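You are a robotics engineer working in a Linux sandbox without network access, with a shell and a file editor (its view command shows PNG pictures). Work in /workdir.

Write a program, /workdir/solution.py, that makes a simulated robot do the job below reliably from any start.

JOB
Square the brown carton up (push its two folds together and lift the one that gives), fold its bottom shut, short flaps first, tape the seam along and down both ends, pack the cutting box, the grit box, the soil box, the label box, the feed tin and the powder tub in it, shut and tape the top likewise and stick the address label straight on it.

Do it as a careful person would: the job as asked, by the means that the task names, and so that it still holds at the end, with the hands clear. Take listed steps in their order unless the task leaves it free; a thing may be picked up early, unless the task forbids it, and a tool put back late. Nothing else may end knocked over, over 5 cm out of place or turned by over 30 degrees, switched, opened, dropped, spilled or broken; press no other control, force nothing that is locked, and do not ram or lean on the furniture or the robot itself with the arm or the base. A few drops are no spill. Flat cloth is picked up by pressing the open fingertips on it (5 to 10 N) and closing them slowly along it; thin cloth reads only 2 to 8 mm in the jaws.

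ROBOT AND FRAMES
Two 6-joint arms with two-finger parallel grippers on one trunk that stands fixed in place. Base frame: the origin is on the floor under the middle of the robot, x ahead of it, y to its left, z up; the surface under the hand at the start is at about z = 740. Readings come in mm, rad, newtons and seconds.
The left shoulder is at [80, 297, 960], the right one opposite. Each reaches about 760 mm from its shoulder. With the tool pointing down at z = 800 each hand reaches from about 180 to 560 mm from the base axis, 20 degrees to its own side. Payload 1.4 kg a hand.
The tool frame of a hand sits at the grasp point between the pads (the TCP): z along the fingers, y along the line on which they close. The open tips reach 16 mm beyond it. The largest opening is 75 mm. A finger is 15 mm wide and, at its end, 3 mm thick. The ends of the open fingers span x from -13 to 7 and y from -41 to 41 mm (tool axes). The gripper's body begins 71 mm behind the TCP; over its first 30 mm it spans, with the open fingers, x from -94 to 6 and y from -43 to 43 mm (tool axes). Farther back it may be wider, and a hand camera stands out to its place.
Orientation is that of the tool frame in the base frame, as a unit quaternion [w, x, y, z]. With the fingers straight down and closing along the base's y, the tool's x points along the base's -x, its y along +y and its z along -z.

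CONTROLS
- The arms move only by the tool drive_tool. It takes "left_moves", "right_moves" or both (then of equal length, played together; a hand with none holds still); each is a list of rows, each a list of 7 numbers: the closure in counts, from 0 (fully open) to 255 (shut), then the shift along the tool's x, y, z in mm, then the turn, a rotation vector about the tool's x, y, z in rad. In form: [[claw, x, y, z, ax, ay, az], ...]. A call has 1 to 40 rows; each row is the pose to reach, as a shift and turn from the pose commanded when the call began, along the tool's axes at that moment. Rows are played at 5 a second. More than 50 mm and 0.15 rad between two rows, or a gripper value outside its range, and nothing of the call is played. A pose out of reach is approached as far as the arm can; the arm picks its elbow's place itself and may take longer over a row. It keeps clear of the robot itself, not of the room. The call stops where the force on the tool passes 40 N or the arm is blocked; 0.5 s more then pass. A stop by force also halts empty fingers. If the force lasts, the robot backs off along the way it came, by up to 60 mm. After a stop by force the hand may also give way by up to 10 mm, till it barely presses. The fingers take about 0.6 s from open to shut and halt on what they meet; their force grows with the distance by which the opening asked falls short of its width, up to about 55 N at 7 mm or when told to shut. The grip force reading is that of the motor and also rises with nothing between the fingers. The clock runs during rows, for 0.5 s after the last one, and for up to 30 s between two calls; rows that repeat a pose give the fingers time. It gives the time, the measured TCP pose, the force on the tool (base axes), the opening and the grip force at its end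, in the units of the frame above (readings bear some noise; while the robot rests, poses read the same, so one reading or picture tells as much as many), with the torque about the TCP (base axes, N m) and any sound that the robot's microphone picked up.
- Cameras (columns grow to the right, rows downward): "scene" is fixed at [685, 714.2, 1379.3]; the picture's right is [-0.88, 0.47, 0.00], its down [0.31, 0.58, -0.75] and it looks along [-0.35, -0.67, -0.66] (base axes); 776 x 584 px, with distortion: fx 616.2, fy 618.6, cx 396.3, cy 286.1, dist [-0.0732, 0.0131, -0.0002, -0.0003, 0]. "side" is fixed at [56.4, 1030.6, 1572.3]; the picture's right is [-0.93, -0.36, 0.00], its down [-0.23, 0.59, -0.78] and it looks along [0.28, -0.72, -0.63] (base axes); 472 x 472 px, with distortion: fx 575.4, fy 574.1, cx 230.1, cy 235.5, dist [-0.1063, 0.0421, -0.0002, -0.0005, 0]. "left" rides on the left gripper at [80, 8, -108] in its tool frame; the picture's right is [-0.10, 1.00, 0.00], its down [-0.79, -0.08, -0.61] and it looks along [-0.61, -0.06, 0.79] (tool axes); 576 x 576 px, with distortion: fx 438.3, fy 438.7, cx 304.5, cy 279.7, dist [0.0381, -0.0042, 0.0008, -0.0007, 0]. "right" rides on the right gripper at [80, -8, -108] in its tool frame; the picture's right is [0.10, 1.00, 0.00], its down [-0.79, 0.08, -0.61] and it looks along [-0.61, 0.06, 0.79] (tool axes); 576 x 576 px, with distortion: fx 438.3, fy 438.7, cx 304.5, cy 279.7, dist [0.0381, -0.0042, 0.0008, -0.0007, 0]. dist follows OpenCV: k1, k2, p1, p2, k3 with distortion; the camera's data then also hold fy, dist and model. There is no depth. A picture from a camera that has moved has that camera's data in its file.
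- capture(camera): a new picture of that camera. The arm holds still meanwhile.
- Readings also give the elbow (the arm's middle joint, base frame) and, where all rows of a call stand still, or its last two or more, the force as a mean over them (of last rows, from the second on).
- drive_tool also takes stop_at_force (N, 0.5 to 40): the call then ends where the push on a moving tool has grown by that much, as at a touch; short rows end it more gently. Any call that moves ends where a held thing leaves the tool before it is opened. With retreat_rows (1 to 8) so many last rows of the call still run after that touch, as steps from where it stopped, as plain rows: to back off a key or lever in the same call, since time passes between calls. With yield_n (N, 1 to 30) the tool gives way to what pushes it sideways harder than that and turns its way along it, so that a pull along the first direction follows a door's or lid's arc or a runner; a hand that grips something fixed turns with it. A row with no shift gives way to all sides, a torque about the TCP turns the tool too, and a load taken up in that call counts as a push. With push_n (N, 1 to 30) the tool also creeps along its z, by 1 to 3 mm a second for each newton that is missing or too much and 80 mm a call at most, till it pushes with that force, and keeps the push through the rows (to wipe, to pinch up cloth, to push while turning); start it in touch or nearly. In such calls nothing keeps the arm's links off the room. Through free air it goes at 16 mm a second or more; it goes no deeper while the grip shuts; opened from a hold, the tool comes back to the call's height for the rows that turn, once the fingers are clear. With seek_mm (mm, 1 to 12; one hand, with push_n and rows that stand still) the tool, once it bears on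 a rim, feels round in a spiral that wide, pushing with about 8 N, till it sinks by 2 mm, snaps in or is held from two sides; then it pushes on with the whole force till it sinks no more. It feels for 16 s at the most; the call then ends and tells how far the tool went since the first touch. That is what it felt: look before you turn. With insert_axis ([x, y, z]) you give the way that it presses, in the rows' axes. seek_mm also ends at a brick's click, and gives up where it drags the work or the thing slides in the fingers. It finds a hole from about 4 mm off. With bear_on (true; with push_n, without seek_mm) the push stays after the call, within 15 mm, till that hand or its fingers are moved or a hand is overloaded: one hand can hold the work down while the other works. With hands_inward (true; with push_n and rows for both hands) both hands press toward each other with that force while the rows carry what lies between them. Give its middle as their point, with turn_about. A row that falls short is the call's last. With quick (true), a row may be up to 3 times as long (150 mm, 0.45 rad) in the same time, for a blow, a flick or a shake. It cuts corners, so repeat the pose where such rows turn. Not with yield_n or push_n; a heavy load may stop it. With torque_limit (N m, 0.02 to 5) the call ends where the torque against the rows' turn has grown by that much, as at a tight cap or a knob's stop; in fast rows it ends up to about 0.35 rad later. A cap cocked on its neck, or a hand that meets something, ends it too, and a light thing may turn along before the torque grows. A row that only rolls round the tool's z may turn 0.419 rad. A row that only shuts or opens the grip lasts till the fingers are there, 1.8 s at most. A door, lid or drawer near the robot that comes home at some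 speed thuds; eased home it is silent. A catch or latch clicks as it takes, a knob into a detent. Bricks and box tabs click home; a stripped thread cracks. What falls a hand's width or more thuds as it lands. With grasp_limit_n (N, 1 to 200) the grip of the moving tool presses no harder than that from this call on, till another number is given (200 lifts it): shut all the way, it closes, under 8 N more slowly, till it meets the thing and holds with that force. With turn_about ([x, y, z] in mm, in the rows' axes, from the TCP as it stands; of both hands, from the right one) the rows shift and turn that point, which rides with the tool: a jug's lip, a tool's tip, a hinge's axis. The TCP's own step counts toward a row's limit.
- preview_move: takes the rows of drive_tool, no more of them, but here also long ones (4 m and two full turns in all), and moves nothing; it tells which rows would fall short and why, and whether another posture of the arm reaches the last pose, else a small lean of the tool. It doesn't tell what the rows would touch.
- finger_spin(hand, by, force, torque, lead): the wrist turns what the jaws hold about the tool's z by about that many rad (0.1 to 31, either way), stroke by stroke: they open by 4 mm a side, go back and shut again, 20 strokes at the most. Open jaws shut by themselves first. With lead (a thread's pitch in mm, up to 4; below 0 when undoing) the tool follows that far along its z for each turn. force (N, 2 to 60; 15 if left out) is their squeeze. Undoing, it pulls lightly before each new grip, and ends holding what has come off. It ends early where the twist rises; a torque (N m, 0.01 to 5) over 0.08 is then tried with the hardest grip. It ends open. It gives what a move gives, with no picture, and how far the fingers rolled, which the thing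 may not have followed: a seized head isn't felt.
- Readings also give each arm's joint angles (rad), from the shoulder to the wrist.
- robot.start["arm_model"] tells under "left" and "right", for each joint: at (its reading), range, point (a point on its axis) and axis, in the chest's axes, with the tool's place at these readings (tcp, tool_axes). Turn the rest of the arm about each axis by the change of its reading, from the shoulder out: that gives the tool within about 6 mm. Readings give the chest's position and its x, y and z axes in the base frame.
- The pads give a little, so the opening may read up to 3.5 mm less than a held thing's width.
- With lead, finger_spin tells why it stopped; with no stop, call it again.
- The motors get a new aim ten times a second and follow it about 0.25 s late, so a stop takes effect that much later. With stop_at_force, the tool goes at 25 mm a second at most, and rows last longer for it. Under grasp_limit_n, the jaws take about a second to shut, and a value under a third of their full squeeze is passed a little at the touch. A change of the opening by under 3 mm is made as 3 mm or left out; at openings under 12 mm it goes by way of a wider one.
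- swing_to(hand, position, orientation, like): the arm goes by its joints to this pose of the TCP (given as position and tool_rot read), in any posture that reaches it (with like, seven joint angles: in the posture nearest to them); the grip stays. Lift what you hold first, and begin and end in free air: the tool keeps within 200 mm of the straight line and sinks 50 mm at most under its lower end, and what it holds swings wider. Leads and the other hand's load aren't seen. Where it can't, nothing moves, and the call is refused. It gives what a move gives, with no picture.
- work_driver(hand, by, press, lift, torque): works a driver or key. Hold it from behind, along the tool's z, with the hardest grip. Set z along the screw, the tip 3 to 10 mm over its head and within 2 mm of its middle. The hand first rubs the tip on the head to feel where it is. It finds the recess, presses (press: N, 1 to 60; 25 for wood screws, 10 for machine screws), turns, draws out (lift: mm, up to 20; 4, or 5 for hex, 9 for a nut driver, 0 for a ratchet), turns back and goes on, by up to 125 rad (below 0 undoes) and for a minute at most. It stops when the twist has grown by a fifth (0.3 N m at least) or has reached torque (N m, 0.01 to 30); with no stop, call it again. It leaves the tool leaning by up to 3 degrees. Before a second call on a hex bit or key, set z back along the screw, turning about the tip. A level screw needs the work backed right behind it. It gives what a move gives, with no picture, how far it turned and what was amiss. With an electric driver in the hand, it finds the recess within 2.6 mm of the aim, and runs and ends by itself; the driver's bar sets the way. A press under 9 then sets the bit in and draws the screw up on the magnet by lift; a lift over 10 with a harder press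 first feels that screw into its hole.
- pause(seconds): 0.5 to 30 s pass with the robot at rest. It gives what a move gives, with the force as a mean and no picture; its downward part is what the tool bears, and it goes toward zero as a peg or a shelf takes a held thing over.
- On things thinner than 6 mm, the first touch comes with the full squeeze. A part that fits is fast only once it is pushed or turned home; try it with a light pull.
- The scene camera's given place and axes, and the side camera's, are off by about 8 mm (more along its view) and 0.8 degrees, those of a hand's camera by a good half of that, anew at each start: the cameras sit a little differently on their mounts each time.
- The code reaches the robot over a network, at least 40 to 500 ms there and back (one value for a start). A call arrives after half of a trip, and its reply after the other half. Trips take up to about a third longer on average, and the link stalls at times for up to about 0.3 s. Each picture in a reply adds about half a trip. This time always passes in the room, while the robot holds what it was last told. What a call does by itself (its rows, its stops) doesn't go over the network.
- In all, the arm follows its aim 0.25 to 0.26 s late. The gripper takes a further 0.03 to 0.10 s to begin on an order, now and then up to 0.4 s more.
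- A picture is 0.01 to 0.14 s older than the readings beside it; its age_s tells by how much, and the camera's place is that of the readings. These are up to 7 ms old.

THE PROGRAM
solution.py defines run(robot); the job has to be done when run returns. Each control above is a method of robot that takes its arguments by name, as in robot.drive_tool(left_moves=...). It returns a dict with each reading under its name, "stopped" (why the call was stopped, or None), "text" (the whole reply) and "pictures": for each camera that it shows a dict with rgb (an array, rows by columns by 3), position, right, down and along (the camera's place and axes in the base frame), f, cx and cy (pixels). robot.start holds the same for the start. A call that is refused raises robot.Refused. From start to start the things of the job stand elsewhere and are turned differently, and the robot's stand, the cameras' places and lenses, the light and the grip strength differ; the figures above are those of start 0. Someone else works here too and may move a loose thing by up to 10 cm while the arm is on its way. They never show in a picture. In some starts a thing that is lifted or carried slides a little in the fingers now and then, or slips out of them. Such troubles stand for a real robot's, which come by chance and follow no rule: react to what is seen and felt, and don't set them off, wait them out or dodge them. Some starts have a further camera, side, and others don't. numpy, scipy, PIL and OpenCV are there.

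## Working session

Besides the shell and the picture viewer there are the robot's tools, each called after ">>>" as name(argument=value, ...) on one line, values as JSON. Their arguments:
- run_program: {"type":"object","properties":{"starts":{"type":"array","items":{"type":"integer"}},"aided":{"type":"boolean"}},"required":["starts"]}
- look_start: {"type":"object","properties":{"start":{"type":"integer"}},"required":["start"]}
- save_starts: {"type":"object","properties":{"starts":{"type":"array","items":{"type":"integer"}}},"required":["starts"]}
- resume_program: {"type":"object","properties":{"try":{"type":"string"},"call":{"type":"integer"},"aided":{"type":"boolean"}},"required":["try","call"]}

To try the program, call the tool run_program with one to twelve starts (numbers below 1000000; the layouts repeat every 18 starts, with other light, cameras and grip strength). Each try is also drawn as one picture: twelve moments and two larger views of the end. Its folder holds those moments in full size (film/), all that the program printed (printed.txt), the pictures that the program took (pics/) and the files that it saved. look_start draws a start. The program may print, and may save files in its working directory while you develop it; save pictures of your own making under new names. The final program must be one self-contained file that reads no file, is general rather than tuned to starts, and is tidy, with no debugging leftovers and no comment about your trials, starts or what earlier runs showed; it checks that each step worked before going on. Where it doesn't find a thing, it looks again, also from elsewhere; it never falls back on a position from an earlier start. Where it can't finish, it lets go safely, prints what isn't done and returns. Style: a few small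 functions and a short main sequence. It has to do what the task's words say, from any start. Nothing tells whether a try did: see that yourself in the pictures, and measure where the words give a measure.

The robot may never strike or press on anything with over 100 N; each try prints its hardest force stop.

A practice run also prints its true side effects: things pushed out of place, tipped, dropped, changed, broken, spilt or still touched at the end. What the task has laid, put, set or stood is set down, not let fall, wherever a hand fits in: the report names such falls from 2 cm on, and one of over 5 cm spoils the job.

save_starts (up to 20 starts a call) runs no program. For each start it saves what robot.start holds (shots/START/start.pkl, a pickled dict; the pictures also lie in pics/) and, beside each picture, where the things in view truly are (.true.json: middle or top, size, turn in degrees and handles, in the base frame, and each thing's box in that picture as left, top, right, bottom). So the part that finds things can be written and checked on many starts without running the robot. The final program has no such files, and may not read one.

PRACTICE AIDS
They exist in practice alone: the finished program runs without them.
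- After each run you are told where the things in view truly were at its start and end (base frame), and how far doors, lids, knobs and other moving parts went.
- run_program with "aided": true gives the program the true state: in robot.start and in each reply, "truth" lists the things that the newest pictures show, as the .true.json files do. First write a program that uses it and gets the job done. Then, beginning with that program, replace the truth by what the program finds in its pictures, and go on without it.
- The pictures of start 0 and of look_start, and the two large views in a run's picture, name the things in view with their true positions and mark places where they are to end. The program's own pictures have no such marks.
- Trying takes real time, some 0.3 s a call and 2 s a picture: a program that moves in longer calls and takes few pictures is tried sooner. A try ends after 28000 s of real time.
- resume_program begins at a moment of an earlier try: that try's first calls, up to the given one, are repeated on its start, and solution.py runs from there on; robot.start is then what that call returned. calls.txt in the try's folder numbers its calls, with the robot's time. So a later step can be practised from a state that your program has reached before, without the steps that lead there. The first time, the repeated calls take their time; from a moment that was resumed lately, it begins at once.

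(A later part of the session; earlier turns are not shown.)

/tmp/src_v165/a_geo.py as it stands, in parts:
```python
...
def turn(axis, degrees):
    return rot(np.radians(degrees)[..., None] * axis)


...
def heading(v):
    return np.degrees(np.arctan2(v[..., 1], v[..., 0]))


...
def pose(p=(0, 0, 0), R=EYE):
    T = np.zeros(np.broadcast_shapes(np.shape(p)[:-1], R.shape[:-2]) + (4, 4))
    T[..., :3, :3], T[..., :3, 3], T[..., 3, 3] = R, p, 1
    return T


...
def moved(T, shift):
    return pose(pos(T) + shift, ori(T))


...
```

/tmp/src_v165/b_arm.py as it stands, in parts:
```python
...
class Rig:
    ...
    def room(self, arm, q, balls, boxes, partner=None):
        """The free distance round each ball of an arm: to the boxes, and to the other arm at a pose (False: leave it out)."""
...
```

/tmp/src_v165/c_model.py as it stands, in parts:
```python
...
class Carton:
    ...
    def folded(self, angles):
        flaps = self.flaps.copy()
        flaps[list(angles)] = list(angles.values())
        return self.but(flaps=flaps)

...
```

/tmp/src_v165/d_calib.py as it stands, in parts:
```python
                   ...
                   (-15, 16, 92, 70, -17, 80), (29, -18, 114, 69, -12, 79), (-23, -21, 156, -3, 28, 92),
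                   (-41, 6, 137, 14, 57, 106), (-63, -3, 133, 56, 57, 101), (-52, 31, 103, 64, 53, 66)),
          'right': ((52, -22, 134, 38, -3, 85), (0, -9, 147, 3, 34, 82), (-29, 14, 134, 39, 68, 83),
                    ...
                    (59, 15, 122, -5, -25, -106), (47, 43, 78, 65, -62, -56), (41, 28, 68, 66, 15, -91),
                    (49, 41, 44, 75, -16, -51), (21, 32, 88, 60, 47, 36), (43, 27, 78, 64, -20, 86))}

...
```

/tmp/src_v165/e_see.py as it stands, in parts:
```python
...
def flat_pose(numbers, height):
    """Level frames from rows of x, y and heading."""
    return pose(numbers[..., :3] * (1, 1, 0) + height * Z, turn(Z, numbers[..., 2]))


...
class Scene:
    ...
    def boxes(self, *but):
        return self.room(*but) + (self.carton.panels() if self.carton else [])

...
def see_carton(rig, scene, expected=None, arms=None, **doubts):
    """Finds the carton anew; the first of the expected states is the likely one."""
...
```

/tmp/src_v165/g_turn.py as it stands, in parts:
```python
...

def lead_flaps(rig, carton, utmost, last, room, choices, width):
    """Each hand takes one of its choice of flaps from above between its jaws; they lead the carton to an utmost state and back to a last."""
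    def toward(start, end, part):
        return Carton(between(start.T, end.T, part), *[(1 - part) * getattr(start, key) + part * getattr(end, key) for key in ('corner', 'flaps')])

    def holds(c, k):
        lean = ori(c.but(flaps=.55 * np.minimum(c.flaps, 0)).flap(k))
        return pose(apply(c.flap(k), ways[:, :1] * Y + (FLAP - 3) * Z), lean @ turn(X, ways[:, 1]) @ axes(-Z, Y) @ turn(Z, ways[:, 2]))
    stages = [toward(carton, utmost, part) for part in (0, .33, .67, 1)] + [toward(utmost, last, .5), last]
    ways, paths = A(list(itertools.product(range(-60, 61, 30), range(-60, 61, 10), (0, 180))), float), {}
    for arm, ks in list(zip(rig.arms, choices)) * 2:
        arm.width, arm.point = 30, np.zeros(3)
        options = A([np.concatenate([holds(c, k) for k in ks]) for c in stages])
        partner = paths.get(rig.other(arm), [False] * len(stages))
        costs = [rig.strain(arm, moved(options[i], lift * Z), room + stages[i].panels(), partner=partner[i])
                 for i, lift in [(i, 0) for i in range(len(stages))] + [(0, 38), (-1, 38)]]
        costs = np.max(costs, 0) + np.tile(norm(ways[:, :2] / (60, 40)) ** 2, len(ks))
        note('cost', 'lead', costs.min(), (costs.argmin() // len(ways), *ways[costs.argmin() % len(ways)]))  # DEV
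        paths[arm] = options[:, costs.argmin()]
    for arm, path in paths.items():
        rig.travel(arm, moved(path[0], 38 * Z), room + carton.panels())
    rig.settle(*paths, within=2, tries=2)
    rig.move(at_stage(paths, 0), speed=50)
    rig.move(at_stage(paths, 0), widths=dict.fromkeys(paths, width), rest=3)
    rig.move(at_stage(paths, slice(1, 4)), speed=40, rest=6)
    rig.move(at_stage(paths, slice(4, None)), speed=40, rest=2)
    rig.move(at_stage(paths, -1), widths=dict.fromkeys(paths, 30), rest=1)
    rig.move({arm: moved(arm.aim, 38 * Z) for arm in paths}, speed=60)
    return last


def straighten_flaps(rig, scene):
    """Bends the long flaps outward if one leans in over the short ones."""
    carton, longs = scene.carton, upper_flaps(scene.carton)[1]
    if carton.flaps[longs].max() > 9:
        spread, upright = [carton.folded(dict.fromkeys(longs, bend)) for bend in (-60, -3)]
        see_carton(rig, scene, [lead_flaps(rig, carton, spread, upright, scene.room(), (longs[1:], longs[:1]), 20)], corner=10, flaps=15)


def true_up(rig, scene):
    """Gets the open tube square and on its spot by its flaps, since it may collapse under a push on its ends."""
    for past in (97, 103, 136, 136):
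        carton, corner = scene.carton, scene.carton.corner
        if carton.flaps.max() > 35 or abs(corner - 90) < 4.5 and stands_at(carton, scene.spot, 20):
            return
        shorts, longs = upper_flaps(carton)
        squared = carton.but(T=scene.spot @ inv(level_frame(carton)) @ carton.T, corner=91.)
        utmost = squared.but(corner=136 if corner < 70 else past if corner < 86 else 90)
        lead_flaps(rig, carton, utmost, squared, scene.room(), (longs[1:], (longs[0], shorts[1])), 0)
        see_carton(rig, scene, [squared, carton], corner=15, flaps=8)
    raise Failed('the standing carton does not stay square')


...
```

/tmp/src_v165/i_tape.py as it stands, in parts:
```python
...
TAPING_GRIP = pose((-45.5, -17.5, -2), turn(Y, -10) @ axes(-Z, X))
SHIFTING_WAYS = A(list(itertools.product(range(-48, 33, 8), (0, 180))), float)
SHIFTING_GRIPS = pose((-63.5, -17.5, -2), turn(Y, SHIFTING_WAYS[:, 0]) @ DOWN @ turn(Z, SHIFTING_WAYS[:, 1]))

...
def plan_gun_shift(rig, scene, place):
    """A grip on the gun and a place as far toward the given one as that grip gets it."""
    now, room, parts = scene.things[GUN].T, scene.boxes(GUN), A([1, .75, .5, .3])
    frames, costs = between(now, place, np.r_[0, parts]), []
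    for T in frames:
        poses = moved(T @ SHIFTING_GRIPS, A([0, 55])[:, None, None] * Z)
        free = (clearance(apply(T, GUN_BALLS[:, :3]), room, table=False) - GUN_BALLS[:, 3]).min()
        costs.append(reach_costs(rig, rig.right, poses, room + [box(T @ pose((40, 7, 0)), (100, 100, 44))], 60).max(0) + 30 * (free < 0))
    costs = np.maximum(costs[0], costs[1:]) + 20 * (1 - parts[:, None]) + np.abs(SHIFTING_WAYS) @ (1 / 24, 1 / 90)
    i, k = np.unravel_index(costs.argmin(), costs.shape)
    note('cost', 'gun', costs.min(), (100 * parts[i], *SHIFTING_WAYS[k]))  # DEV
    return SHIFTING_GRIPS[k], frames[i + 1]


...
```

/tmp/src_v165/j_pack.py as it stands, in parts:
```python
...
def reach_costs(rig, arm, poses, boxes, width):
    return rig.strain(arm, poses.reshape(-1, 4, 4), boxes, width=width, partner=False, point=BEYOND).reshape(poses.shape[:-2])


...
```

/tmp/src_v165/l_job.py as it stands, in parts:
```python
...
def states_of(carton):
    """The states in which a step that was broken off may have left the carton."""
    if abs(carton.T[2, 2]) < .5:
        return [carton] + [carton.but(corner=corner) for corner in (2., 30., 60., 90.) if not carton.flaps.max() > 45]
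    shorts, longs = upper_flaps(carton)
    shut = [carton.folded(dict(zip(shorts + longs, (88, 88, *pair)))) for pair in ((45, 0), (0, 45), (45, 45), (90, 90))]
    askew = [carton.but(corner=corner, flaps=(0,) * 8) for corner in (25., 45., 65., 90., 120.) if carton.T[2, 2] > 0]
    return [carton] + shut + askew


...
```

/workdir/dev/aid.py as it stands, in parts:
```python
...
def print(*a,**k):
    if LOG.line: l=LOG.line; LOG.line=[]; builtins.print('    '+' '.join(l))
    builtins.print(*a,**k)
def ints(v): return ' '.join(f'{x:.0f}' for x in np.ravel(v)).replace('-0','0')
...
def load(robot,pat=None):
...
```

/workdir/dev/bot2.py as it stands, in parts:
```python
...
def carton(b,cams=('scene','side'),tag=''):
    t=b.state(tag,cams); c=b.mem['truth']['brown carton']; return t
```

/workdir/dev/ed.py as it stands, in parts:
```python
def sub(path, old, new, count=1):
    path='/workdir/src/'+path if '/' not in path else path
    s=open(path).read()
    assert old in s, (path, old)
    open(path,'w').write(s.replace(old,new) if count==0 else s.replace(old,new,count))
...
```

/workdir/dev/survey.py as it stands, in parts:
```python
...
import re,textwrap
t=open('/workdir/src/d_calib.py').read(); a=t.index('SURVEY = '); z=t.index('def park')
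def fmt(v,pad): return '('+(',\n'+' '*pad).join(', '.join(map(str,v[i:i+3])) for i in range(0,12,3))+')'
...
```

```bash
cd /workdir; cat src/j_pack.py; grep -n "def reach_costs" -A14 src/*.py | head -40
```

```text
# ---------------------------------------------------------------- packing

# The places in the carton: away from the robot, and along the seam.
GOODS = {'powder tub': (17, -93), 'label box': (-4, 26), 'feed tin': (54, -49),
         'soil box': (-52, -69), 'cutting box': (-57, 34), 'grit box': (53, 25)}


def spins(item):
    """The turns that leave an item as it is."""
    return pose(R=turn(Z, np.arange(0, 360, 20 if item.half[0] == item.half[1] else 180)))


def grips(item):
    """Hand poses in an item's frame, and how ill each suits."""
    length, width, height = item.half
    ways = A(list(itertools.product(np.r_[-56, -48, -42, -36, -30:31:10], np.unique(A([-1, -.5, 0, .5, 1]) * (length - 12) * (length > width)))))
    points = ways[:, 1:] * X + max(height - 12, 5) * Z
    return placed(points, turn(Y, ways[:, 0]) @ DOWN, (-1, 0, 7)), norm(ways / (50, 40)) ** 2


def reach_costs(rig, arm, poses, boxes, width):
    return rig.strain(arm, poses.reshape(-1, 4, 4), boxes, width=width, partner=False, point=BEYOND).reshape(poses.shape[:-2])


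def open_for(item):
    return min(75, 2 * item.half[1] + 30)


def table_holds(rig, arm, item, frames, room, rolls=(0,)):
    """For an item at each of the frames and each grip: the best hand pose and its cost."""
    rolls = np.repeat(rolls, len(spins(item)))
    stances = np.resize(spins(item), (len(rolls), 4, 4)) @ placed(5 * Z, turn(X, rolls), 5 * Z)
    poses = (frames[:, None] @ stances)[:, None] @ grips(item)[0][:, None]
    costs = np.maximum(*[reach_costs(rig, arm, moved(poses, lift * Z), room, open_for(item)) for lift in (0, 55)]) + (rolls / 8) ** 2
    return np.take_along_axis(poses, costs.argmin(2)[..., None, None, None], 2)[:, :, 0], costs.min(2)


def shaft(carton):
    """Thick walls round the inside of the open carton."""
    return [box(carton.wall(k) @ pose((15 - CARD / 2, 0, np.sign(carton.T[2, 2]) * FLAP / 2)), (30, (WIDTH, LENGTH)[k % 2], HEIGHT + FLAP))
            for k in range(4)]


def packing_paths(rig, arm, item, carton, boxes):
    """For each grip the best way down between the flaps to the item's place, and its cost."""
    (across, along), (_, width, height), frame = GOODS[item.name], item.half, level_frame(carton)
    side, rolls, (holds, dislike) = np.sign(across), A([0, 9, 18]), grips(item)
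    edge = (across - side * width, along, TABLE + 9)
    rests = frame @ placed(A(edge), turn(Y, -side * rolls), (-side * width, 0, -height)) @ pose(R=turn(Z, 90))
    finals = (rests[:, None] @ spins(item)).reshape(-1, 4, 4) @ holds[:, None]
    sides, ends = boxes + shaft(carton)[1::2], shaft(carton)[::2]
    costs = sum(reach_costs(rig, arm, finals, near, 2 * width + 8) for near in (sides, ends)) + np.repeat(rolls / 18, len(spins(item)))
    picks = np.argsort(costs, axis=1)[:, :2]
    finals, costs = np.take_along_axis(finals, picks[..., None, None], 1), np.take_along_axis(costs, picks, 1)
    lifts, shifts, leans = A([(220, 1, 1), (145, 1, .6), (85, 1, .2), (46, 0, 0), (0, 0, 0)]).T[..., None]
    outward = np.cross(unit(pos(frame) - (60, 300 * arm.side, 0)), Z)
    paths = A([pose(pos(finals)[:, :, None] + lifts * Z + shifts * times(ori(frame), (-.4 * across, shift, 0)),
                    rot(np.radians(lean * leans) * outward) @ ori(finals)[:, :, None]) for shift in (-20, 0, 20) for lean in (0, 25)])
    paths = np.moveaxis(paths, 0, 1).reshape(len(holds), -1, 5, 4, 4)
    costs = np.tile(costs, 6) + reach_costs(rig, arm, paths[:, :, :3], sides + ends, 2 * width + 8).max(2) + np.repeat([0, .3] * 3, 2)
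    return paths[np.arange(len(holds)), costs.argmin(1)], costs.min(1) + dislike


def spare_places(scene, item, keep_off, near, count):
    """Free places for an item on the table, those nearest to a point first, and how cramped they are."""
    spots = A(list(itertools.product(range(200, 681, 20), range(-100, 501, 20), (0,) if len(spins(item)) > 2 else (0, 45, 90, 135))), float)
    frames = flat_pose(spots, item.T[2, 3])
    points = apply(frames[:, None], rim(item.half))
    cramped = (np.maximum(0, 26 - clearance(points, scene.boxes(item.name), table=False).min(1)) / 8) ** 2
    cramped += (np.maximum(0, -clearance(points, keep_off, table=False).min(1)) / 4) ** 2 + (np.maximum(0, -scene.on_table(points).min(1)) / 4) ** 2
    cramped += norm(pos(frames) - near) / 200
    best = np.argsort(cramped)[:count // len(spins(item))]
    return frames[best], cramped[best]


def table_takes(rig, item, boxes):
    return {arm: table_holds(rig, arm, item, item.T[None], boxes, (0, -9, 9, -17, 17)) for arm in rig.arms}


def plan_shift(rig, scene, item, takes, keep_off, near, inward=None):
    """An arm, its grip and its path to a spare place, from where the item is easy to take again or to pack."""
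    frames, cramped = spare_places(scene, item, keep_off, near, 200)
    puts, options = {arm: table_holds(rig, arm, item, frames, scene.boxes(item.name)) for arm in rig.arms}, []
    onward = np.min([(puts[arm][1] + (inward[arm] if inward else grips(item)[1])).min(1) for arm in rig.arms], axis=0)
    for arm, (poses, costs) in takes.items():
        total = costs + puts[arm][1] + (onward + cramped)[:, None] + grips(item)[1]
        i, k = np.unravel_index(total.argmin(), total.shape)
        path = moved(puts[arm][0][i, k], A([[55], [1]]) * Z)
        options.append(Record(cost=total[i, k] + 4, arm=arm, grip=inv(item.T) @ poses[0, k], path=path, place=frames[i]))
    return cheapest(rig, scene, item, options)


def cheapest(rig, scene, item, plans):
    """The best of the plans, counting how hard it is for the arm to get from its rest to the item and on from there."""
    for plan in plans:
        over = moved(item.T @ plan.grip, 55 * Z)
        plan.cost += sum(min(40, rig.route(plan.arm, end, over, scene.boxes(item.name), False)[1] / 3) for end in (rest_pose(plan.arm), plan.path[0]))
    return min(plans, key=lambda plan: plan.cost)


def plan_packing(rig, scene, item):
    """An arm, its grip and its path into the carton, or else to a place from where the item can be packed."""
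    takes, options, inward = table_takes(rig, item, scene.boxes(item.name)), [], {}
    for arm, (poses, costs) in takes.items():
        paths, inward[arm] = packing_paths(rig, arm, item, scene.carton, scene.room(item.name) + packed_boxes(scene))
        k = (costs[0] + inward[arm]).argmin()
        options.append(Record(cost=costs[0, k] + inward[arm][k], arm=arm, grip=inv(item.T) @ poses[0, k], path=paths[k], place=None))
    best = cheapest(rig, scene, item, options)
    if best.cost < 15 + 10 * item.shifts:
        return best
    return min(best, plan_shift(rig, scene, item, takes, [], pos(scene.carton.T), inward), key=lambda plan: plan.cost)


def packed_boxes(scene):
    frame = level_frame(scene.carton)
    return [box(frame @ pose((*GOODS[name], TABLE + 8 + SIZES[name][2] / 2), turn(Z, 90)), A(SIZES[name]) - 8) for name in scene.packed]


def easiest(rig, scene, names):
    """The item that is easiest to take, with a liking for the order of the names."""
    def cost(item):
        return min((table_holds(rig, arm, item, item.T[None], scene.boxes(item.name), (0, -17, 17))[1][0] + grips(item)[1]).min()
                   for arm in rig.arms) + 2 * names.index(item.name)
    return min((scene.things[name] for name in names), key=cost)


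def grasp(rig, scene, arm, name, grip, width, force):
    """Takes a thing with the hand at a pose in its frame, if it is still in its place; otherwise finds it anew."""
    item, before = scene.things[name], scene.things[name].T

    def unmoved(seen):
        return seen and norm(pos(seen.T) - pos(before)) < 12 and apart(ori(seen.T), ori(before)) < 10
    arm.width, arm.point = min(75, width + 30), np.zeros(3)
    rig.travel(arm, moved(before @ grip, 55 * Z), scene.boxes(), rest=1)
    seen = refit([rig.shoot(arm.hand)], item)
    if unmoved(seen):
        item.T = between(before, seen.T, .7)
    elif unmoved(see_thing(rig, scene, name)):
        rig.travel(arm, moved(item.T @ grip, 55 * Z), scene.boxes())
    else:
        return False
    rig.move({arm: moved(item.T @ grip, 28 * Z)}, speed=80)
    rig.settle(arm, within=1.5, tries=2)
    rig.move({arm: item.T @ grip}, speed=50)
    rig.settle(arm, within=2, tries=1)
    rig.grip(arm, 0, grasp_limit_n=force)
    note('grip', name, arm.opening, width)  # DEV
    arm.least, arm.hold = width - 9, grip @ pose(pos(inv(item.T @ grip) @ arm.T) * (1, 0, 1))
    if abs(arm.opening - width) < 7:
        arm.held = item
        return True
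    rig.grip(arm, min(75, width + 30), grasp_limit_n=200)
    rig.move({arm: moved(arm.aim, 55 * Z)})
    see_thing(rig, scene, name)
    return False


def let_go(rig, arm, width):
    arm.held, arm.load, arm.weight = None, [], 0
    rig.grip(arm, min(75, width), grasp_limit_n=200)


def find_dropped(rig, scene, arm):
    """Finds what has slipped out of a hand, in the carton or on the table."""
    item, T = arm.held, arm.T @ inv(arm.hold)
    item.T = flat_pose(A([*pos(T)[:2], heading(T[:3, 0])]), TABLE + item.half[2])
    let_go(rig, arm, 2 * item.half[1] + 8)
    over = (np.abs(apply(inv(scene.carton.T), pos(T))[:2]) < (LENGTH / 2, WIDTH / 2)).all()
    if over and item.name in GOODS and scene.carton.T[2, 2] < -.5:
        scene.packed.append(scene.things.pop(item.name).name)
    else:
        see_thing(rig, scene, item.name)


def ease_down(rig, arm, goal):
    """Lowers what is held; if it lands on a neighbour, feels round for the gap."""
    rig.move({arm: moved(goal, 12 * Z)}, speed=40, rest=1)
    for bearing in range(0, 720, 80):
        height = arm.T[2, 3] - goal[2, 3]
        if height < 19:
            break
        note('feel', round(height))  # DEV
        rig.move({arm: moved(goal, (height - 12) * Z + times(turn(Z, bearing), (8 + bearing / 60) * X))}, speed=40, rest=1)
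    rig.move({arm: moved(arm.aim, (max(goal[2, 3], arm.T[2, 3] - 19) - arm.aim[2, 3]) * Z)}, speed=40, rest=1)


def release(rig, arm, width):
    """Opens the jaws a little and draws them off; if the thing has come along, sets it down again and opens them wider."""
    at, jaws = moved(arm.aim, max(0, arm.T[2, 3] - arm.aim[2, 3] - 4) * Z), arm.aim[:3, 1]
    for play in (8, 18, 30):
        let_go(rig, arm, width + play)
        rig.move({arm: moved(at, np.outer((20, 50), Z) - 20 * jaws[2] * jaws)}, speed=70)
        if play < 30:
            rig.grip(arm, 0, grasp_limit_n=9)
            if arm.opening < 12:
                return let_go(rig, arm, 0)
            note('came along', arm.opening)  # DEV
            rig.move({arm: at}, speed=60)


def transfer(rig, scene, item, plan):
    """Takes an item and sets it down at the end of the plan's path."""
    arm, (length, width, height) = plan.arm, item.half
    park(rig, rig.other(arm), scene.boxes())
    note('cost', item.name[:4] + arm.hand[0] + ('' if plan.place is None else '>'), plan.cost)  # DEV
    if not grasp(rig, scene, arm, item.name, plan.grip, 2 * width, 9):
        return
    arm.load = [(*apply(inv(plan.grip), x * (length - width) * X), np.hypot(width, height)) for x in (-1, 0, 1)]
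    path = plan.path @ inv(plan.grip) @ arm.hold
    rig.move({arm: moved(arm.aim, 55 * Z)}, speed=100)
    rig.travel(arm, path[0], scene.boxes(item.name), speed=170)
    if plan.place is None:
        rig.move({arm: path[:-2]}, speed=90)
    rig.move({arm: path[-2]}, speed=60)
    rig.settle(arm, within=2, tries=2)
    ease_down(rig, arm, path[-1])
    release(rig, arm, 2 * width)
    if plan.place is None:
        rig.move({arm: path[-3::-1]}, speed=90)
        scene.packed.append(scene.things.pop(item.name).name)
    else:
        item.T, item.shifts = plan.place, item.shifts + scene.carton.flaps.any()


def packing_spot(scene):
    """A free place near the carton's own from where the left hand reaches all of its floor."""
    frames = moved(scene.spot, A(list(itertools.product(range(-40, 21, 10), range(0, 81, 10), [0]))))
    cost = norm(pos(frames) - pos(scene.spot)) / 40 + (np.maximum(0, norm(pos(frames) - (60, 300, 0)) - 478) / 12) ** 2
    cost += crowding(frames, rim(A([90, 125])), scene.room(*GOODS), 35) / 3 + crowding(frames, rim(A([90, 125])), scene.room(), 25)
    cost += crowding(frames, rim(A([90, 125])), [item for name, item in scene.things.items() if name in GOODS], 75) / 20
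    return frames[(cost + (np.maximum(0, 95 - scene.on_table(pos(frames))) / 8) ** 2).argmin()]


def pack(rig, scene):
    for _ in range(20):
        names = [name for name in GOODS if name in scene.things]
        if not names:
            return
        bring(rig, scene, 22, packing_spot(scene))
        item = easiest(rig, scene, names)
        transfer(rig, scene, item, plan_packing(rig, scene, item))
        see_carton(rig, scene, shift=40, flaps=10)
    raise Failed('not all goods are packed')


def working_zone(scene, goal):
    """Boxes round where the carton and the hands will pass."""
    flat = [box(T, (450, 200, 300)) for T in between(scene.carton.T, goal.T, (.5, 1))] + [box(goal.T, (510, 200, 120))]
    return flat + [box(scene.spot @ pose((x, y, TABLE)), (across, along, 200)) for x, y, across, along in ((-35, 0, 330, 290), (0, -5, 94, 354))]


def make_room(rig, scene):
    """Lays the gun ready and moves goods out of the carton's way."""
    fixed = scene.room(GUN, *GOODS)
    scene.spot = work_spot(scene, fixed)
    zone = working_zone(scene, elbow_room(scene, fixed))
    scene.handy = handy_place(rig, scene, zone)
    shift_gun(rig, scene, scene.handy)
    park(rig, rig.right, scene.boxes())
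    for _ in range(8):
        names = [name for name, item in scene.things.items() if name in GOODS and clearance(apply(item.T, rim(item.half)), zone, False).min() < -10]
        if not names:
            return
        item = easiest(rig, scene, names)
        plan = plan_shift(rig, scene, item, table_takes(rig, item, scene.boxes(item.name)), zone, pos(item.T))
        if norm(pos(plan.place) - pos(item.T)) < 15:
            return
        transfer(rig, scene, item, plan)
src/j_pack.py:23:def reach_costs(rig, arm, poses, boxes, width):
src/j_pack.py-24-    return rig.strain(arm, poses.reshape(-1, 4, 4), boxes, width=width, partner=False, point=BEYOND).reshape(poses.shape[:-2])
src/j_pack.py-25-
src/j_pack.py-26-
src/j_pack.py-27-def open_for(item):
src/j_pack.py-28-    return min(75, 2 * item.half[1] + 30)
src/j_pack.py-29-
src/j_pack.py-30-
src/j_pack.py-31-def table_holds(rig, arm, item, frames, room, rolls=(0,)):
src/j_pack.py-32-    """For an item at each of the frames and each grip: the best hand pose and its cost."""
src/j_pack.py-33-    rolls = np.repeat(rolls, len(spins(item)))
src/j_pack.py-34-    stances = np.resize(spins(item), (len(rolls), 4, 4)) @ placed(5 * Z, turn(X, rolls), 5 * Z)
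src/j_pack.py-35-    poses = (frames[:, None] @ stances)[:, None] @ grips(item)[0][:, None]
src/j_pack.py-36-    costs = np.maximum(*[reach_costs(rig, arm, moved(poses, lift * Z), room, open_for(item)) for lift in (0, 55)]) + (rolls / 8) ** 2
src/j_pack.py-37-    return np.take_along_axis(poses, costs.argmin(2)[..., None, None, None], 2)[:, :, 0], costs.min(2)
```

```bash
cd /workdir; cat src/f_square.py src/h_shut.py
```

```text
# ---------------------------------------------------------------- squaring up

TIP_CORNERS = A([(x, y, 16) for x in (-8, 6) for y in (-3, 3)], float)


def lying(fold, across, corner):
    """The carton on its long wall with its left fold at `fold`, opened to `corner`."""
    R = axes(np.cross(across, Z), across)
    return Carton(pose(fold + R @ (LENGTH / 2 * X + WIDTH / 2 * A([cos(corner), sin(corner), 0])), R), corner)


def folds(carton):
    """The left and the right fold of a lying carton."""
    half = LENGTH / 2 * X + WIDTH / 2 * A([cos(carton.corner), sin(carton.corner), 0])
    return apply(carton.T, -half), apply(carton.T, half)


def leading_edge(R, way):
    """The point of the shut fingertips that is foremost along a way."""
    ahead = TIP_CORNERS @ times(R.swapaxes(-1, -2), way)[..., None]
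    weights = np.exp(2 * (ahead - ahead.max(-2, keepdims=True)))
    return (weights * TIP_CORNERS).sum(-2) / weights.sum(-2)


def fingertip_path(rig, arm, stages, stiffness=1., partner=None, turns=ORIENTATIONS):
    """Poses for the shut fingertips through stages of (place, force, boxes, cost of each orientation)."""
    costs = []
    for i, (place, force, boxes, liking) in enumerate(stages):
        liking = liking + np.zeros(len(turns))
        cost, fair = liking + 100., liking < 25
        poses = placed(place, turns[fair], leading_edge(turns[fair], unit(force)))
        cost[fair] = liking[fair] + rig.strain(arm, poses, boxes, force, 0, False if partner is None else partner[i], TIP)
        costs.append(cost)
    turns, worst = smoothest(turns, costs, stiffness)
    note('cost', 'tip', worst)  # DEV
    return placed(A([s[0] for s in stages]), turns, leading_edge(turns, unit(A([s[1] for s in stages]))))


def pointing(direction, slack):
    return (angle(ORIENTATIONS[:, :, 2], direction) / slack) ** 2


def poking(way, height):
    """How ill each orientation suits a poke at a height, with the fingertips on the table."""
    edge = times(ORIENTATIONS, leading_edge(ORIENTATIONS, way))
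    rise = edge[:, 2] - (ORIENTATIONS[:, 2] @ TIP_CORNERS.T).min(-1)
    behind = edge @ way - (way @ ORIENTATIONS @ A([(x, y, 0) for x in (-17, 6) for y in (-6, 6)]).T).max(-1)
    return ((rise - height) / .7) ** 2 + np.maximum(0, 4 - behind) ** 2


def level_jaws(closing, leans):
    """Orientations that point down, close along the given level directions and lean round them."""
    closing = np.reshape(closing, (-1, 1, 3))
    z = times(rot(np.radians(leans)[:, None] * closing), -Z)
    return np.concatenate([axes(z, np.cross(way * closing, z)).reshape(-1, 3, 3) for way in (1, -1)])


def crowding(frames, points, room, need):
    """How badly points that ride on each of the frames lack free room round them."""
    low = apply(frames[:, None], A(points, float)) * (1, 1, 0) + (TABLE + 20) * Z
    return (np.maximum(0, need - clearance(low, room, table=False).min(1)) / 5) ** 2


def elbow_room(scene, room):
    """A place near the flat carton's own that is handy for the arms and leaves room at its folds."""
    flat, steps = scene.carton, A(list(itertools.product(range(-130, 91, 10), range(-180, 91, 10), range(-12, 33, 4))), float)
    frames = pose(pos(flat.T) + steps * (1, 1, 0), turn(Z, steps[:, 2]) @ ori(flat.T))
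    x, y, yaw = frames[:, 0, 3], frames[:, 1, 3], heading(-frames[:, :3, 2])
    cost = norm(steps / (60, 60, 15)) + (np.maximum(0, np.abs(x - 395) - 25) / 35) ** 2 + (np.maximum(0, np.abs(y + 155) - 20) / 18) ** 2
    cost += (np.maximum(0, np.abs(yaw + 3) - 5) / 6) ** 2 + (np.maximum(0, 85 - scene.on_table(pos(frames))) / 8) ** 2
    edge = rim(A([205, 137]))[:, [0, 2, 1]]
    best = np.argsort(cost)[:1500]
    cost, frames = cost[best], frames[best]
    cost += crowding(frames, edge, room, 16) + crowding(between(flat.T, frames, np.full(len(best), .5)), edge, room, 4)
    cost += crowding(frames, [(a, 0, b) for a in (-225, 225) for b in (-30, 0, 30)], room, 28)
    return flat.but(T=frames[cost.argmin()])


def drag(rig, flat, goal, room):
    """Slides the flat carton with two spread fingertips on its middle."""
    arm, boxes = rig.right, room + flat.panels()
    frames = between(flat.T, goal.T, (0, .5, 1))
    turns = level_jaws(times(turn(Z, np.arange(-60, 61, 20)), flat.T[:3, 0] * (1, 1, 0)), np.arange(-30, 31, 10))
    paths = frames[:, None] @ inv(flat.T) @ placed(pos(flat.T) * (1, 1, 0) + (TABLE + 13) * Z, turns, TIP)
    costs = sum(rig.strain(arm, T, room, -10 * Z, 70, point=TIP) for T in paths) + (angle(turns[:, :, 2], -Z) / 30) ** 2
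    path = paths[:, costs.argmin()]
    arm.width, arm.point = 70, TIP
    rig.travel(arm, moved(path[0], 25 * Z), boxes)
    pull = 4 * unit(pos(goal.T) - pos(flat.T)) - 10 * Z
    rig.move({arm: path[[0, 0, 1, 2, 2]]}, {arm: [0 * Z, -10 * Z, pull, pull, 0 * Z]}, speed=50)
    rig.move({arm: moved(path[2], 40 * Z)})


JAWS = 58.


def pocket(carton):
    """The right hand's pose at the right fold: one pad behind it and, once it has risen, the other fingertip on the upper wall."""
    across, corner = carton.T[:3, 0], carton.corner
    lean = np.interp(corner, (45, 80), (18, 25))
    drop = np.interp(corner, (6, 22), (9, JAWS * sin(lean)))
    back = np.tan(np.radians(min(lean, 90 - corner)))
    tip = folds(carton)[1] + (CARD - drop) * Z + (CARD * sin(corner) - drop * back) * across
    return placed(tip, axes(-sin(lean) * across - cos(lean) * Z, np.cross(across, Z)), (-1, -JAWS / 2, 16))


def touch_table(rig, paths):
    """Lowers the fingertips from just over the table until they bear on it; tells how far below their aims that was."""
    rig.settle(*paths, within=1.5, tries=2)
    rig.move(paths, dict.fromkeys(paths, -3 * Z), speed=25, rest=2)
    return [arm.aim[2, 3] - arm.T[2, 3] for arm in paths]


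def on_table(T, width):
    """The pose lowered or raised until the fingertips just touch the table."""
    corners = TIP_CORNERS + np.sign(TIP_CORNERS) * Y * width / 2
    return moved(T, (TABLE - apply(T, corners)[:, 2].min()) * Z)


def opening_plan(rig, carton, room, squeeze):
    """The carton's stages from its present corner to past square, and each hand's poses and forces."""
    left, right = rig.arms
    across, steps = carton.T[:3, 0], A([2, 6, 11, 20, 34, 48, 62, 75, 88, 100])
    corners = np.r_[carton.corner, steps[steps > carton.corner + 3]]
    stages = [lying(folds(carton)[0] - 5 * across, across, c) for c in corners]
    near, far = np.moveaxis(A([folds(c) for c in stages]), 1, 0)
    push, hold = (np.interp(corners, steps, table)[:, None] for table in
                  ((squeeze, squeeze, 16, 11, 9, 7, 6, 5, 4, 3), (0, 0, 0, 0, 1, 2, 3, 4, 5, 7)))
    push = push * unit(near - far) - hold * times(turn(-np.cross(Z, across), corners), across)
    resist = -(push @ across)[:, None] * across - np.interp(corners, (11, 34), (7, 3))[:, None] * Z
    stop = fingertip_path(rig, left, [(near[0], resist[0], room + stages[k].panels(), poking(across, 3.5)) for k in (0, -1)], 1000)[0]
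    left.width, left.point, right.width, right.point = 0, leading_edge(ori(stop), across), JAWS, TIP
    lifted = A([pocket(c) for c in stages])
    lifted[0] = on_table(lifted[0], JAWS) if carton.corner < 4 else lifted[0]
    return stages, {left: A([on_table(stop, 0)] * len(stages)), right: lifted}, {left: resist, right: push}


def at_stage(table, index):
    return {arm: rows[index] for arm, rows in table.items()}


def meet_folds(rig, carton, paths, boxes, rise):
    """Sets the fingertips down beside both folds and brings them in touch; corrects the paths by where the table is felt."""
    left, right = rig.arms
    across = carton.T[:3, 0]
    downs = {left: moved(paths[left][0], -3 * across), right: moved(paths[right][0], 14 * across)}
    for arm, T in downs.items():
        rig.travel(arm, moved(T, 30 * Z), boxes)
    rig.move({arm: moved(T, 9 * Z) for arm, T in downs.items()}, speed=60)
    low = rig.arms if carton.corner < 4 else [left]
    for arm, depth in zip(low, touch_table(rig, {arm: moved(downs[arm], -2 * Z) for arm in low})):
        paths[arm] = moved(paths[arm], (-2 - depth + rise * (arm is right)) * Z)
    rig.move({right: moved(paths[right][0], 13 * across)}, {right: 0 * Z}, speed=20)
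    rig.settle(right, tries=2)
    rig.move(at_stage(paths, 0), {left: 2 * across - 3 * Z, right: -2 * across}, speed=25)


def shove(rig, carton, distance):
    """While the right hand pins the carton open, the left comes off the table and pushes it to the right."""
    left, right = rig.arms
    across = carton.T[:3, 0]
    pin, start = -16 * Z - across, left.aim
    rig.move({right: [right.aim] * 2, left: start}, {right: pin, left: [left.force, 0 * Z]})
    rig.move({left: moved(start, A([[-12], [-16], [-6]]) * across + A([[1], [22], [22]]) * Z)}, speed=50)
    rig.move({left: moved(start, A([[-6], [distance - 6]]) * across + 22 * Z), right: moved(right.aim, A([[0], [distance]]) * across)},
             {left: 3 * across, right: -8 * Z}, speed=50)
    rig.move({left: [left.aim, moved(left.aim, 30 * Z - 50 * across)], right: right.aim}, {left: [left.force, 0 * Z], right: pin}, speed=70)
    return carton.but(T=moved(carton.T, distance * across))


def open_up(rig, carton, room, squeeze, rise):
    """Pushes the folds together and lifts the right one until the carton is past square. Gives None if it does not follow."""
    left, right = rig.arms
    stages, paths, forces = opening_plan(rig, carton, room, squeeze)
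    across, done = carton.T[:3, 0], 0
    meet_folds(rig, carton, paths, room + carton.panels(), rise)
    for corner in (carton.corner, 34, 62, 88, 100):
        upto = sum(c.corner <= corner for c in stages)
        if upto > done:
            stopped = rig.move(at_stage(paths, slice(done, upto)), at_stage(forces, slice(done, upto)), speed=30 if corner < 40 else 50)
            ahead, done = right.ahead @ unit(forces[right][upto - 1]), upto
            note('ahead', corner, ahead)  # DEV
            if stopped or not -17 < ahead < 26:
                if ahead < 0:
                    rig.move(at_stage(paths, np.arange(done)[::-1]), {arm: 5 * unit(f[0]) for arm, f in forces.items()}, speed=60)
                rig.move({arm: moved(arm.aim, A([[0], [50]]) * Z - 20 * arm.side * across) for arm in rig.arms}, dict.fromkeys(rig.arms, 0 * Z), speed=60)
                return None
    opened = shove(rig, stages[-1], np.clip(stages[-1].T[1, 3] + 125, 0, 120))
    rig.travel(left, moved(left.aim, 130 * Z - 110 * across - 40 * X), room + opened.panels())
    return opened


def set_creases(rig, carton, room, seconds):
    """With the right fold between the fingers, leans the carton well past square, holds it there and lets it spring back."""
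    arm = rig.right
    start, across = folds(carton)[0], unit(carton.T[:3, 0] * [1, 1, 0])
    stages = [lying(start, across, c) for c in np.r_[np.linspace(carton.corner, 135, 4), np.linspace(135, 91, 4)[1:]]]
    forces = -A([15, 11, 7, 4, 3, 2, 0])[:, None] * Z
    path = A([pocket(c) for c in stages])
    if not arm.force.any():
        arm.width, arm.point = JAWS, TIP
        rig.travel(arm, moved(path[0], 20 * (across + Z)), room + carton.panels())
        rig.move({arm: path[0]}, speed=40)
    rig.move({arm: path[:4]}, {arm: forces[:4]}, speed=60)
    rig.wait(seconds)
    rig.move({arm: path[4:]}, {arm: forces[4:]}, speed=60)
    rig.move({arm: moved(path[-1], A([12 * Z + 8 * across, 45 * (Z + across)]))})
    return stages[-1].but(corner=90.)


def lay_ready(rig, scene):
    """Drags the flat carton to where the hands can get at its folds."""
    for slack in (6, 12, 20):
        goal = elbow_room(scene, scene.room())
        if norm(pos(goal.T) - pos(scene.carton.T)) < 25 and apart(ori(goal.T), ori(scene.carton.T)) < slack:
            return
        drag(rig, scene.carton, goal, scene.room())
        see_carton(rig, scene, [goal])


def see_lying(rig, scene, likely):
    """The lying carton, whether it has stayed open or sunk back."""
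    fold, across = folds(scene.carton)[0], scene.carton.T[:3, 0]
    return see_carton(rig, scene, [likely, lying(fold, across, 10.), lying(fold, across, 45.)], corner=20)


def square_up(rig, scene):
    """Opens the flat carton; stiff creases give sooner to a fingertip that is raised to the fold's own height."""
    see_carton(rig, scene)
    for squeeze, rise in ((26, 1.5), (24, 7), (24, 8.5), (27, 5.5), (27, 1.5), (26, 7)):
        carton = scene.carton
        if carton.corner < 4:
            lay_ready(rig, scene)
        opened = carton if carton.corner > 79 else open_up(rig, scene.carton, scene.room(), squeeze, rise)
        if opened:
            scene.carton = set_creases(rig, opened, scene.room(), np.clip((90 - carton.corner) / 3, .5, 4))
        if see_lying(rig, scene, scene.carton.but(corner=85.) if opened else scene.carton).corner > 86:
            return
    raise Failed('the carton does not stay square')


# ---------------------------------------------------------------- folding an end shut

HOLDING = -17 * Z
SHANK = A([(x, side * np.interp(d, (0, 16, 36, 51), (3, 6, 9, 15)), 16 - d) for d in range(0, 52, 4) for side in (-1, 1)
           for x in (6, np.interp(d, (0, 16, 36, 51), (-8, -17, -30, -48)))]) - TIP


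def flap_stages(arm, carton, ks, k, plan, room, turns=ORIENTATIONS):
    """Stages for a fingertip on flap k while the flaps ks follow a plan of (bend, distance from the crease, force, offset)."""
    stages = []
    for bend, radius, force, offset in plan:
        now = carton.folded({j: bend + carton.flaps[j] * np.interp(bend, (45, 90), (1, 0)) * (carton.flaps[j] < 30) for j in ks})
        F = now.flap(k)
        place = apply(F, (CARD / 2, offset * np.sign(F[1, 1]), radius))
        out, _, up = np.moveaxis(ori(F).T @ turns @ SHANK.T, 1, 0)
        sunk = np.where(up < FLAP - radius + 4, -out, 0).max(1)
        frames = links(arm.hand, joints(arm.hand, placed(place, turns, TIP))[0])
        creep = 1000 * (torques(frames, place, F[:3, 0]) * torques(frames, place, F[:3, 2])) @ (1 / STIFFNESS + GIVE)
        liking = (np.maximum(0, sunk - 5) / 2) ** 2 + (angle(turns[:, :, 2], -F[:3, 0] - .5 * Z) / 60) ** 2 + (creep / 1.2) ** 2
        if not force:
            liking += 30 * (joints(arm.hand, placed(place + 15 * Z + 18 * F[:3, 0], turns, TIP))[1] < .08)
        stages.append((place, -(force + .01) * F[:3, 0], room + now.panels(), liking))
    return stages


def close_in(rig, paths, stages):
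    """Brings shut fingertips to the start of their paths, last from outside and above."""
    for arm, path in paths.items():
        arm.width, arm.point = 0, TIP
        rig.travel(arm, moved(path[0], 15 * Z - 18 * unit(stages[arm][1][1])), stages[arm][0][2])
    rig.move({arm: path[0] for arm, path in paths.items()}, speed=60)
    rig.settle(*paths, within=2.5, tries=2)


def press_along(rig, paths, stages, steps):
    """Takes the fingertips through these of their stages, pressing harder where one falls behind."""
    extra = dict.fromkeys(paths, 0)
    for i in steps:
        forces = {arm: stages[arm][i][1] + extra[arm] * unit(stages[arm][i][1]) for arm in paths}
        stopped = rig.move(at_stage(paths, i), forces, speed=60) not in (None, SHORT, CROWDED)
        for arm in paths:
            lag = -arm.ahead @ unit(forces[arm]) - 5
            extra[arm] = np.clip(extra[arm] + .2 * lag, 0, 9)
            if stopped or lag > 40:
                raise Failed('a flap does not give')


def seam_of(carton):
    """The level direction of the seam, toward the left."""
    return unit(carton.T[:3, 0] * (1, 1, 0)) * np.sign(carton.T[1, 0])


def upper_flaps(carton):
    """The numbers of the upper end's flaps: the short ones left and right, the long ones near and far."""
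    end = 0 if carton.T[2, 2] > 0 else 4
    return ([end + k for k in ((0, 2) if carton.T[1, 0] > 0 else (2, 0))],
            [end + k for k in ((3, 1) if carton.T[0, 1] > 0 else (1, 3))])


def fold_short_flaps(rig, carton, room, bend):
    """Both hands press the short flaps in past flat and hold them there until the creases have set."""
    ks = upper_flaps(carton)[0]
    plan = [(*p, 0) for p in ((-16, 64, 0), (0, 64, 2), (20, 64, 4), (45, 64, 4.5), (70, 64, 5), (95, 62, 5), ((95 + bend) / 2, 58, 4), (bend, 54, 3.5))]
    stages = {arm: flap_stages(arm, carton, ks, k, plan, room) for arm, k in zip(rig.arms, ks)}
    paths = {}
    for arm in rig.arms * 2:
        paths[arm] = fingertip_path(rig, arm, stages[arm], partner=paths.get(rig.other(arm)))
    close_in(rig, paths, stages)
    press_along(rig, paths, stages, range(1, len(plan)))
    rig.wait(5)
    rig.move(at_stage(paths, [6, 5, 4, 3, 2, 1]), dict.fromkeys(paths, 0 * Z), speed=90)
    return carton.folded({k: bend - 50 for k in ks})


def bridge(carton):
    """The left hand laid along the far side of the seam, so that its fingertips and its camera hold both short flaps down."""
    seam = seam_of(carton)
    tip = pos(carton.T) - 78 * seam + 34 * np.cross(seam, Z) + (HEIGHT / 2 - 16) * Z
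    return placed(tip, axes(-sin(51) * seam - cos(51) * Z, -Z), (6, 0, 16))


def long_flap_paths(rig, carton, room, bridged):
    """Stages and paths of the right hand on the near flap and of the left, with its jaws level and across the seam, on the far one."""
    (left, right), ks = rig.arms, upper_flaps(carton)[1]
    plan = [(*p, 30) for p in ((-16, 72, 0), (0, 72, 2), (20, 72, 5), (45, 71, 6), (68, 68, 6), (90, 64, 7))]
    turns = level_jaws(times(turn(Z, A([45, 60, 75, 90, 105, 120, 135])), seam_of(carton)), np.arange(-50, 51, 10))
    stages = {left: flap_stages(left, carton, ks, ks[1], plan + plan[-1:], room, turns),
              right: flap_stages(right, carton, ks, ks[0], plan + [(90, 64, 7, -50)], room)}
    paths = {left: fingertip_path(rig, left, stages[left], 3, None, turns)}
    beside = [bridge(carton)] * 4 + list(paths[left][4:]) if bridged else paths[left]
    paths[right] = fingertip_path(rig, right, stages[right], partner=beside)
    paths[left] = fingertip_path(rig, left, stages[left], 3, paths[right][[4, 4, 4, 4, 4, 5, 6]] if bridged else paths[right], turns)
    return stages, paths


def fold_long_flaps(rig, carton, room, bridged, hold_at):
    """Both hands fold the long flaps; then the left spreads its fingers over the seam, so far along it, and holds them alone."""
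    left, right = rig.arms
    left.width = right.width = 0
    stages, paths = long_flap_paths(rig, carton, room, bridged)
    if bridged:
        over = bridge(carton)
        close_in(rig, {right: paths[right]}, stages)
        rig.travel(left, moved(over, 70 * Z), room + carton.panels())
        rig.settle(left, within=2, tries=2)
        left.point = A([58., 4, -49])
        rig.move({left: over}, {left: -9 * Z}, speed=50, rest=2)
        press_along(rig, {right: paths[right]}, stages, (1, 2, 3))
        rig.move({left: moved(over, 110 * Z)}, {left: 0 * Z})
        press_along(rig, {right: paths[right]}, stages, (4,))
        close_in(rig, {left: paths[left]}, stages)
        press_along(rig, {left: paths[left]}, stages, (1, 2, 3, 4))
    else:
        close_in(rig, paths, stages)
        press_along(rig, paths, stages, (1, 2, 3, 4))
    press_along(rig, paths, stages, (5,))
    seam = seam_of(carton)
    far = np.cross(seam, Z)
    rig.move({left: left.aim, right: paths[right][[5, 6, 6]]}, {left: -10 * Z, right: [-5 * Z, -5 * Z - 3 * seam, -10 * Z]}, speed=60)
    width = 48 / abs(left.aim[:3, 1] @ far)
    over = placed(pos(carton.T) + TOP * Z + hold_at * seam, ori(left.aim), leading_edge(ori(left.aim), -Z) * (1, 0, 1))
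    rig.move({left: [left.aim, over, over]}, {left: [-4 * Z, -4 * Z + 3 * unit(pos(over) - pos(left.aim)), HOLDING]}, speed=40, widths={left: [0, width, width]})
    rig.move({right: [right.aim, moved(right.aim, 30 * Z - 40 * right.aim[:3, 2])]}, {right: 0 * Z})
    return carton.folded({k: 90 for pair in upper_flaps(carton) for k in pair})
```

```bash
cd /workdir/dev; cat > /tmp/e.py <<'E'
from ed import *
sub('d_calib.py',"(-63, -3, 133, 56, 57, 101), (-52, 31, 103, 64, 53, 66)),","(-63, -3, 133, 56, 57, 101), (-52, 31, 103, 64, 53, 66),\n                   (-65, -6, 92, 72, 24, 49), (-36, -28, 108, 73, -6, -15), (-11, -16, 108, 66, -42, -76)),")
sub('d_calib.py',"(21, 32, 88, 60, 47, 36), (43, 27, 78, 64, -20, 86))}","(21, 32, 88, 60, 47, 36), (43, 27, 78, 64, -20, 86),\n                    (6, -19, 109, 75, 32, 52), (28, -28, 110, 76, -6, -39), (56, -44, 120, 74, -34, -80))}")
sub('i_tape.py',"""SHIFTING_WAYS = A(list(itertools.product(range(-48, 33, 8), (0, 180))), float)
SHIFTING_GRIPS = pose((-63.5, -17.5, -2), turn(Y, SHIFTING_WAYS[:, 0]) @ DOWN @ turn(Z, SHIFTING_WAYS[:, 1]))""",
"""SHIFTING_WAYS = A(list(itertools.product((0, -11, 11, -22, 22), range(-48, 33, 8), (0, 180))), float)
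SHIFTING_GRIPS = pose((-63.5, -17.5, -2) + np.abs(SHIFTING_WAYS[:, :1]) / 4 * Z,
                      turn(X, SHIFTING_WAYS[:, 0]) @ turn(Y, SHIFTING_WAYS[:, 1]) @ DOWN @ turn(Z, SHIFTING_WAYS[:, 2]))""")
sub('i_tape.py',"np.abs(SHIFTING_WAYS) @ (1 / 24, 1 / 90)","np.abs(SHIFTING_WAYS) @ (1 / 1.5, 1 / 24, 1 / 90)")
sub('g_turn.py',"def lead_flaps(rig, carton, utmost, last, room, choices, width):","def lead_flaps(rig, carton, utmost, last, room, choices, wide, narrow):")
sub('g_turn.py',"(FLAP - 3) * Z), lean","(FLAP - wide / 9) * Z), lean")
sub('g_turn.py',"arm.width, arm.point = 30, np.zeros(3)\n        options","arm.width, arm.point = wide, np.zeros(3)\n        options")
sub('g_turn.py',"dict.fromkeys(paths, width), rest=3","dict.fromkeys(paths, narrow), rest=3")
sub('g_turn.py',"""    if carton.flaps[longs].max() > 9:
        spread, upright = [carton.folded(dict.fromkeys(longs, bend)) for bend in (-60, -3)]
        see_carton(rig, scene, [lead_flaps(rig, carton, spread, upright, scene.room(), (longs[1:], longs[:1]), 20)], corner=10, flaps=15)""",
"""    if carton.flaps[longs].max() > 9:
        leaning, spread, upright = [carton.folded(dict.fromkeys(longs, bend)) for bend in (20, -60, -3)]
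        see_carton(rig, scene, [lead_flaps(rig, leaning, spread, upright, scene.room(), (longs[1:], longs[:1]), 75, 20)], corner=10, flaps=15)""")
sub('g_turn.py',"(longs[1:], (longs[0], shorts[1])), 0)","(longs[1:], (longs[0], shorts[1])), 30, 0)")
sub('l_job.py',"    return [carton] + shut + askew","    return [carton] + shut + askew + [carton.folded({k: 30}) for k in longs]")
E
PYTHONPATH=. python3 /tmp/e.py; cat > t24.py <<'E'
from lib import *
rig,scene,i=load(None,'05-7702_8_*')
g=scene.things[GUN]; print(ints(pos(g.T)),heading(g.T[:3,0]), ints(pos(scene.handy)),heading(scene.handy[:3,0]))
for n in ((592,-515,54),(620,-520,54),(640,-500,30),(600,-560,70),(560,-460,45),(650,-450,45),(560,-560,45),(600,-600,20)):
    g.T=flat_pose(A(n,float),g.T[2,3])
    poses = moved(g.T @ SHIFTING_GRIPS, A([0, 55])[:, None, None] * Z)
    c=reach_costs(rig, rig.right, poses, scene.boxes(GUN) + [box(g.T @ pose((40, 7, 0)), (100, 100, 44))], 60).max(0)
    print(n,[ (r,round(c[SHIFTING_WAYS[:,0]==r].min(),1),ints(SHIFTING_WAYS[SHIFTING_WAYS[:,0]==r][c[SHIFTING_WAYS[:,0]==r].argmin(),1:])) for r in (0,-11,11,-22,22)])
E
python3 t24.py
```

```text
557 -461 769 46.04954752060101 560 -460 769 44.9999999999333
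(592, -515, 54) [(0, np.float64(111.0), '-16 180'), (-11, np.float64(61.0), '0 180'), (11, np.float64(193.6), '-40 180'), (-22, np.float64(3.5), '0 180'), (22, np.float64(282.1), '-48 180')]
(620, -520, 54) [(0, np.float64(160.7), '-40 0'), (-11, np.float64(81.7), '-32 0'), (11, np.float64(261.4), '-40 180'), (-22, np.float64(2.7), '0 180'), (22, np.float64(364.6), '-48 180')]
(640, -500, 30) [(0, np.float64(0.4), '-48 0'), (-11, np.float64(0.2), '-48 0'), (11, np.float64(57.6), '-40 180'), (-22, np.float64(1.5), '-48 0'), (22, np.float64(63.3), '-48 180')]
(600, -560, 70) [(0, np.float64(193.0), '32 0'), (-11, np.float64(104.0), '32 180'), (11, np.float64(306.1), '32 0'), (-22, np.float64(57.7), '32 180'), (22, np.float64(444.3), '32 0')]
(560, -460, 45) [(0, np.float64(0.1), '-40 0'), (-11, np.float64(1.0), '-48 0'), (11, np.float64(0.4), '-48 0'), (-22, np.float64(3.2), '-48 0'), (22, np.float64(65.9), '-48 180')]
(650, -450, 45) [(0, np.float64(61.0), '-48 180'), (-11, np.float64(0.2), '-48 0'), (11, np.float64(89.1), '-48 180'), (-22, np.float64(1.4), '-48 0'), (22, np.float64(139.6), '-48 180')]
(560, -560, 45) [(0, np.float64(77.5), '-48 0'), (-11, np.float64(30.1), '-8 0'), (11, np.float64(134.1), '-40 180'), (-22, np.float64(4.5), '24 180'), (22, np.float64(202.3), '-48 180')]
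(600, -600, 20) [(0, np.float64(56.8), '-32 180'), (-11, np.float64(25.9), '-24 0'), (11, np.float64(57.8), '-40 180'), (-22, np.float64(3.4), '-24 0'), (22, np.float64(65.7), '-48 180')]
```

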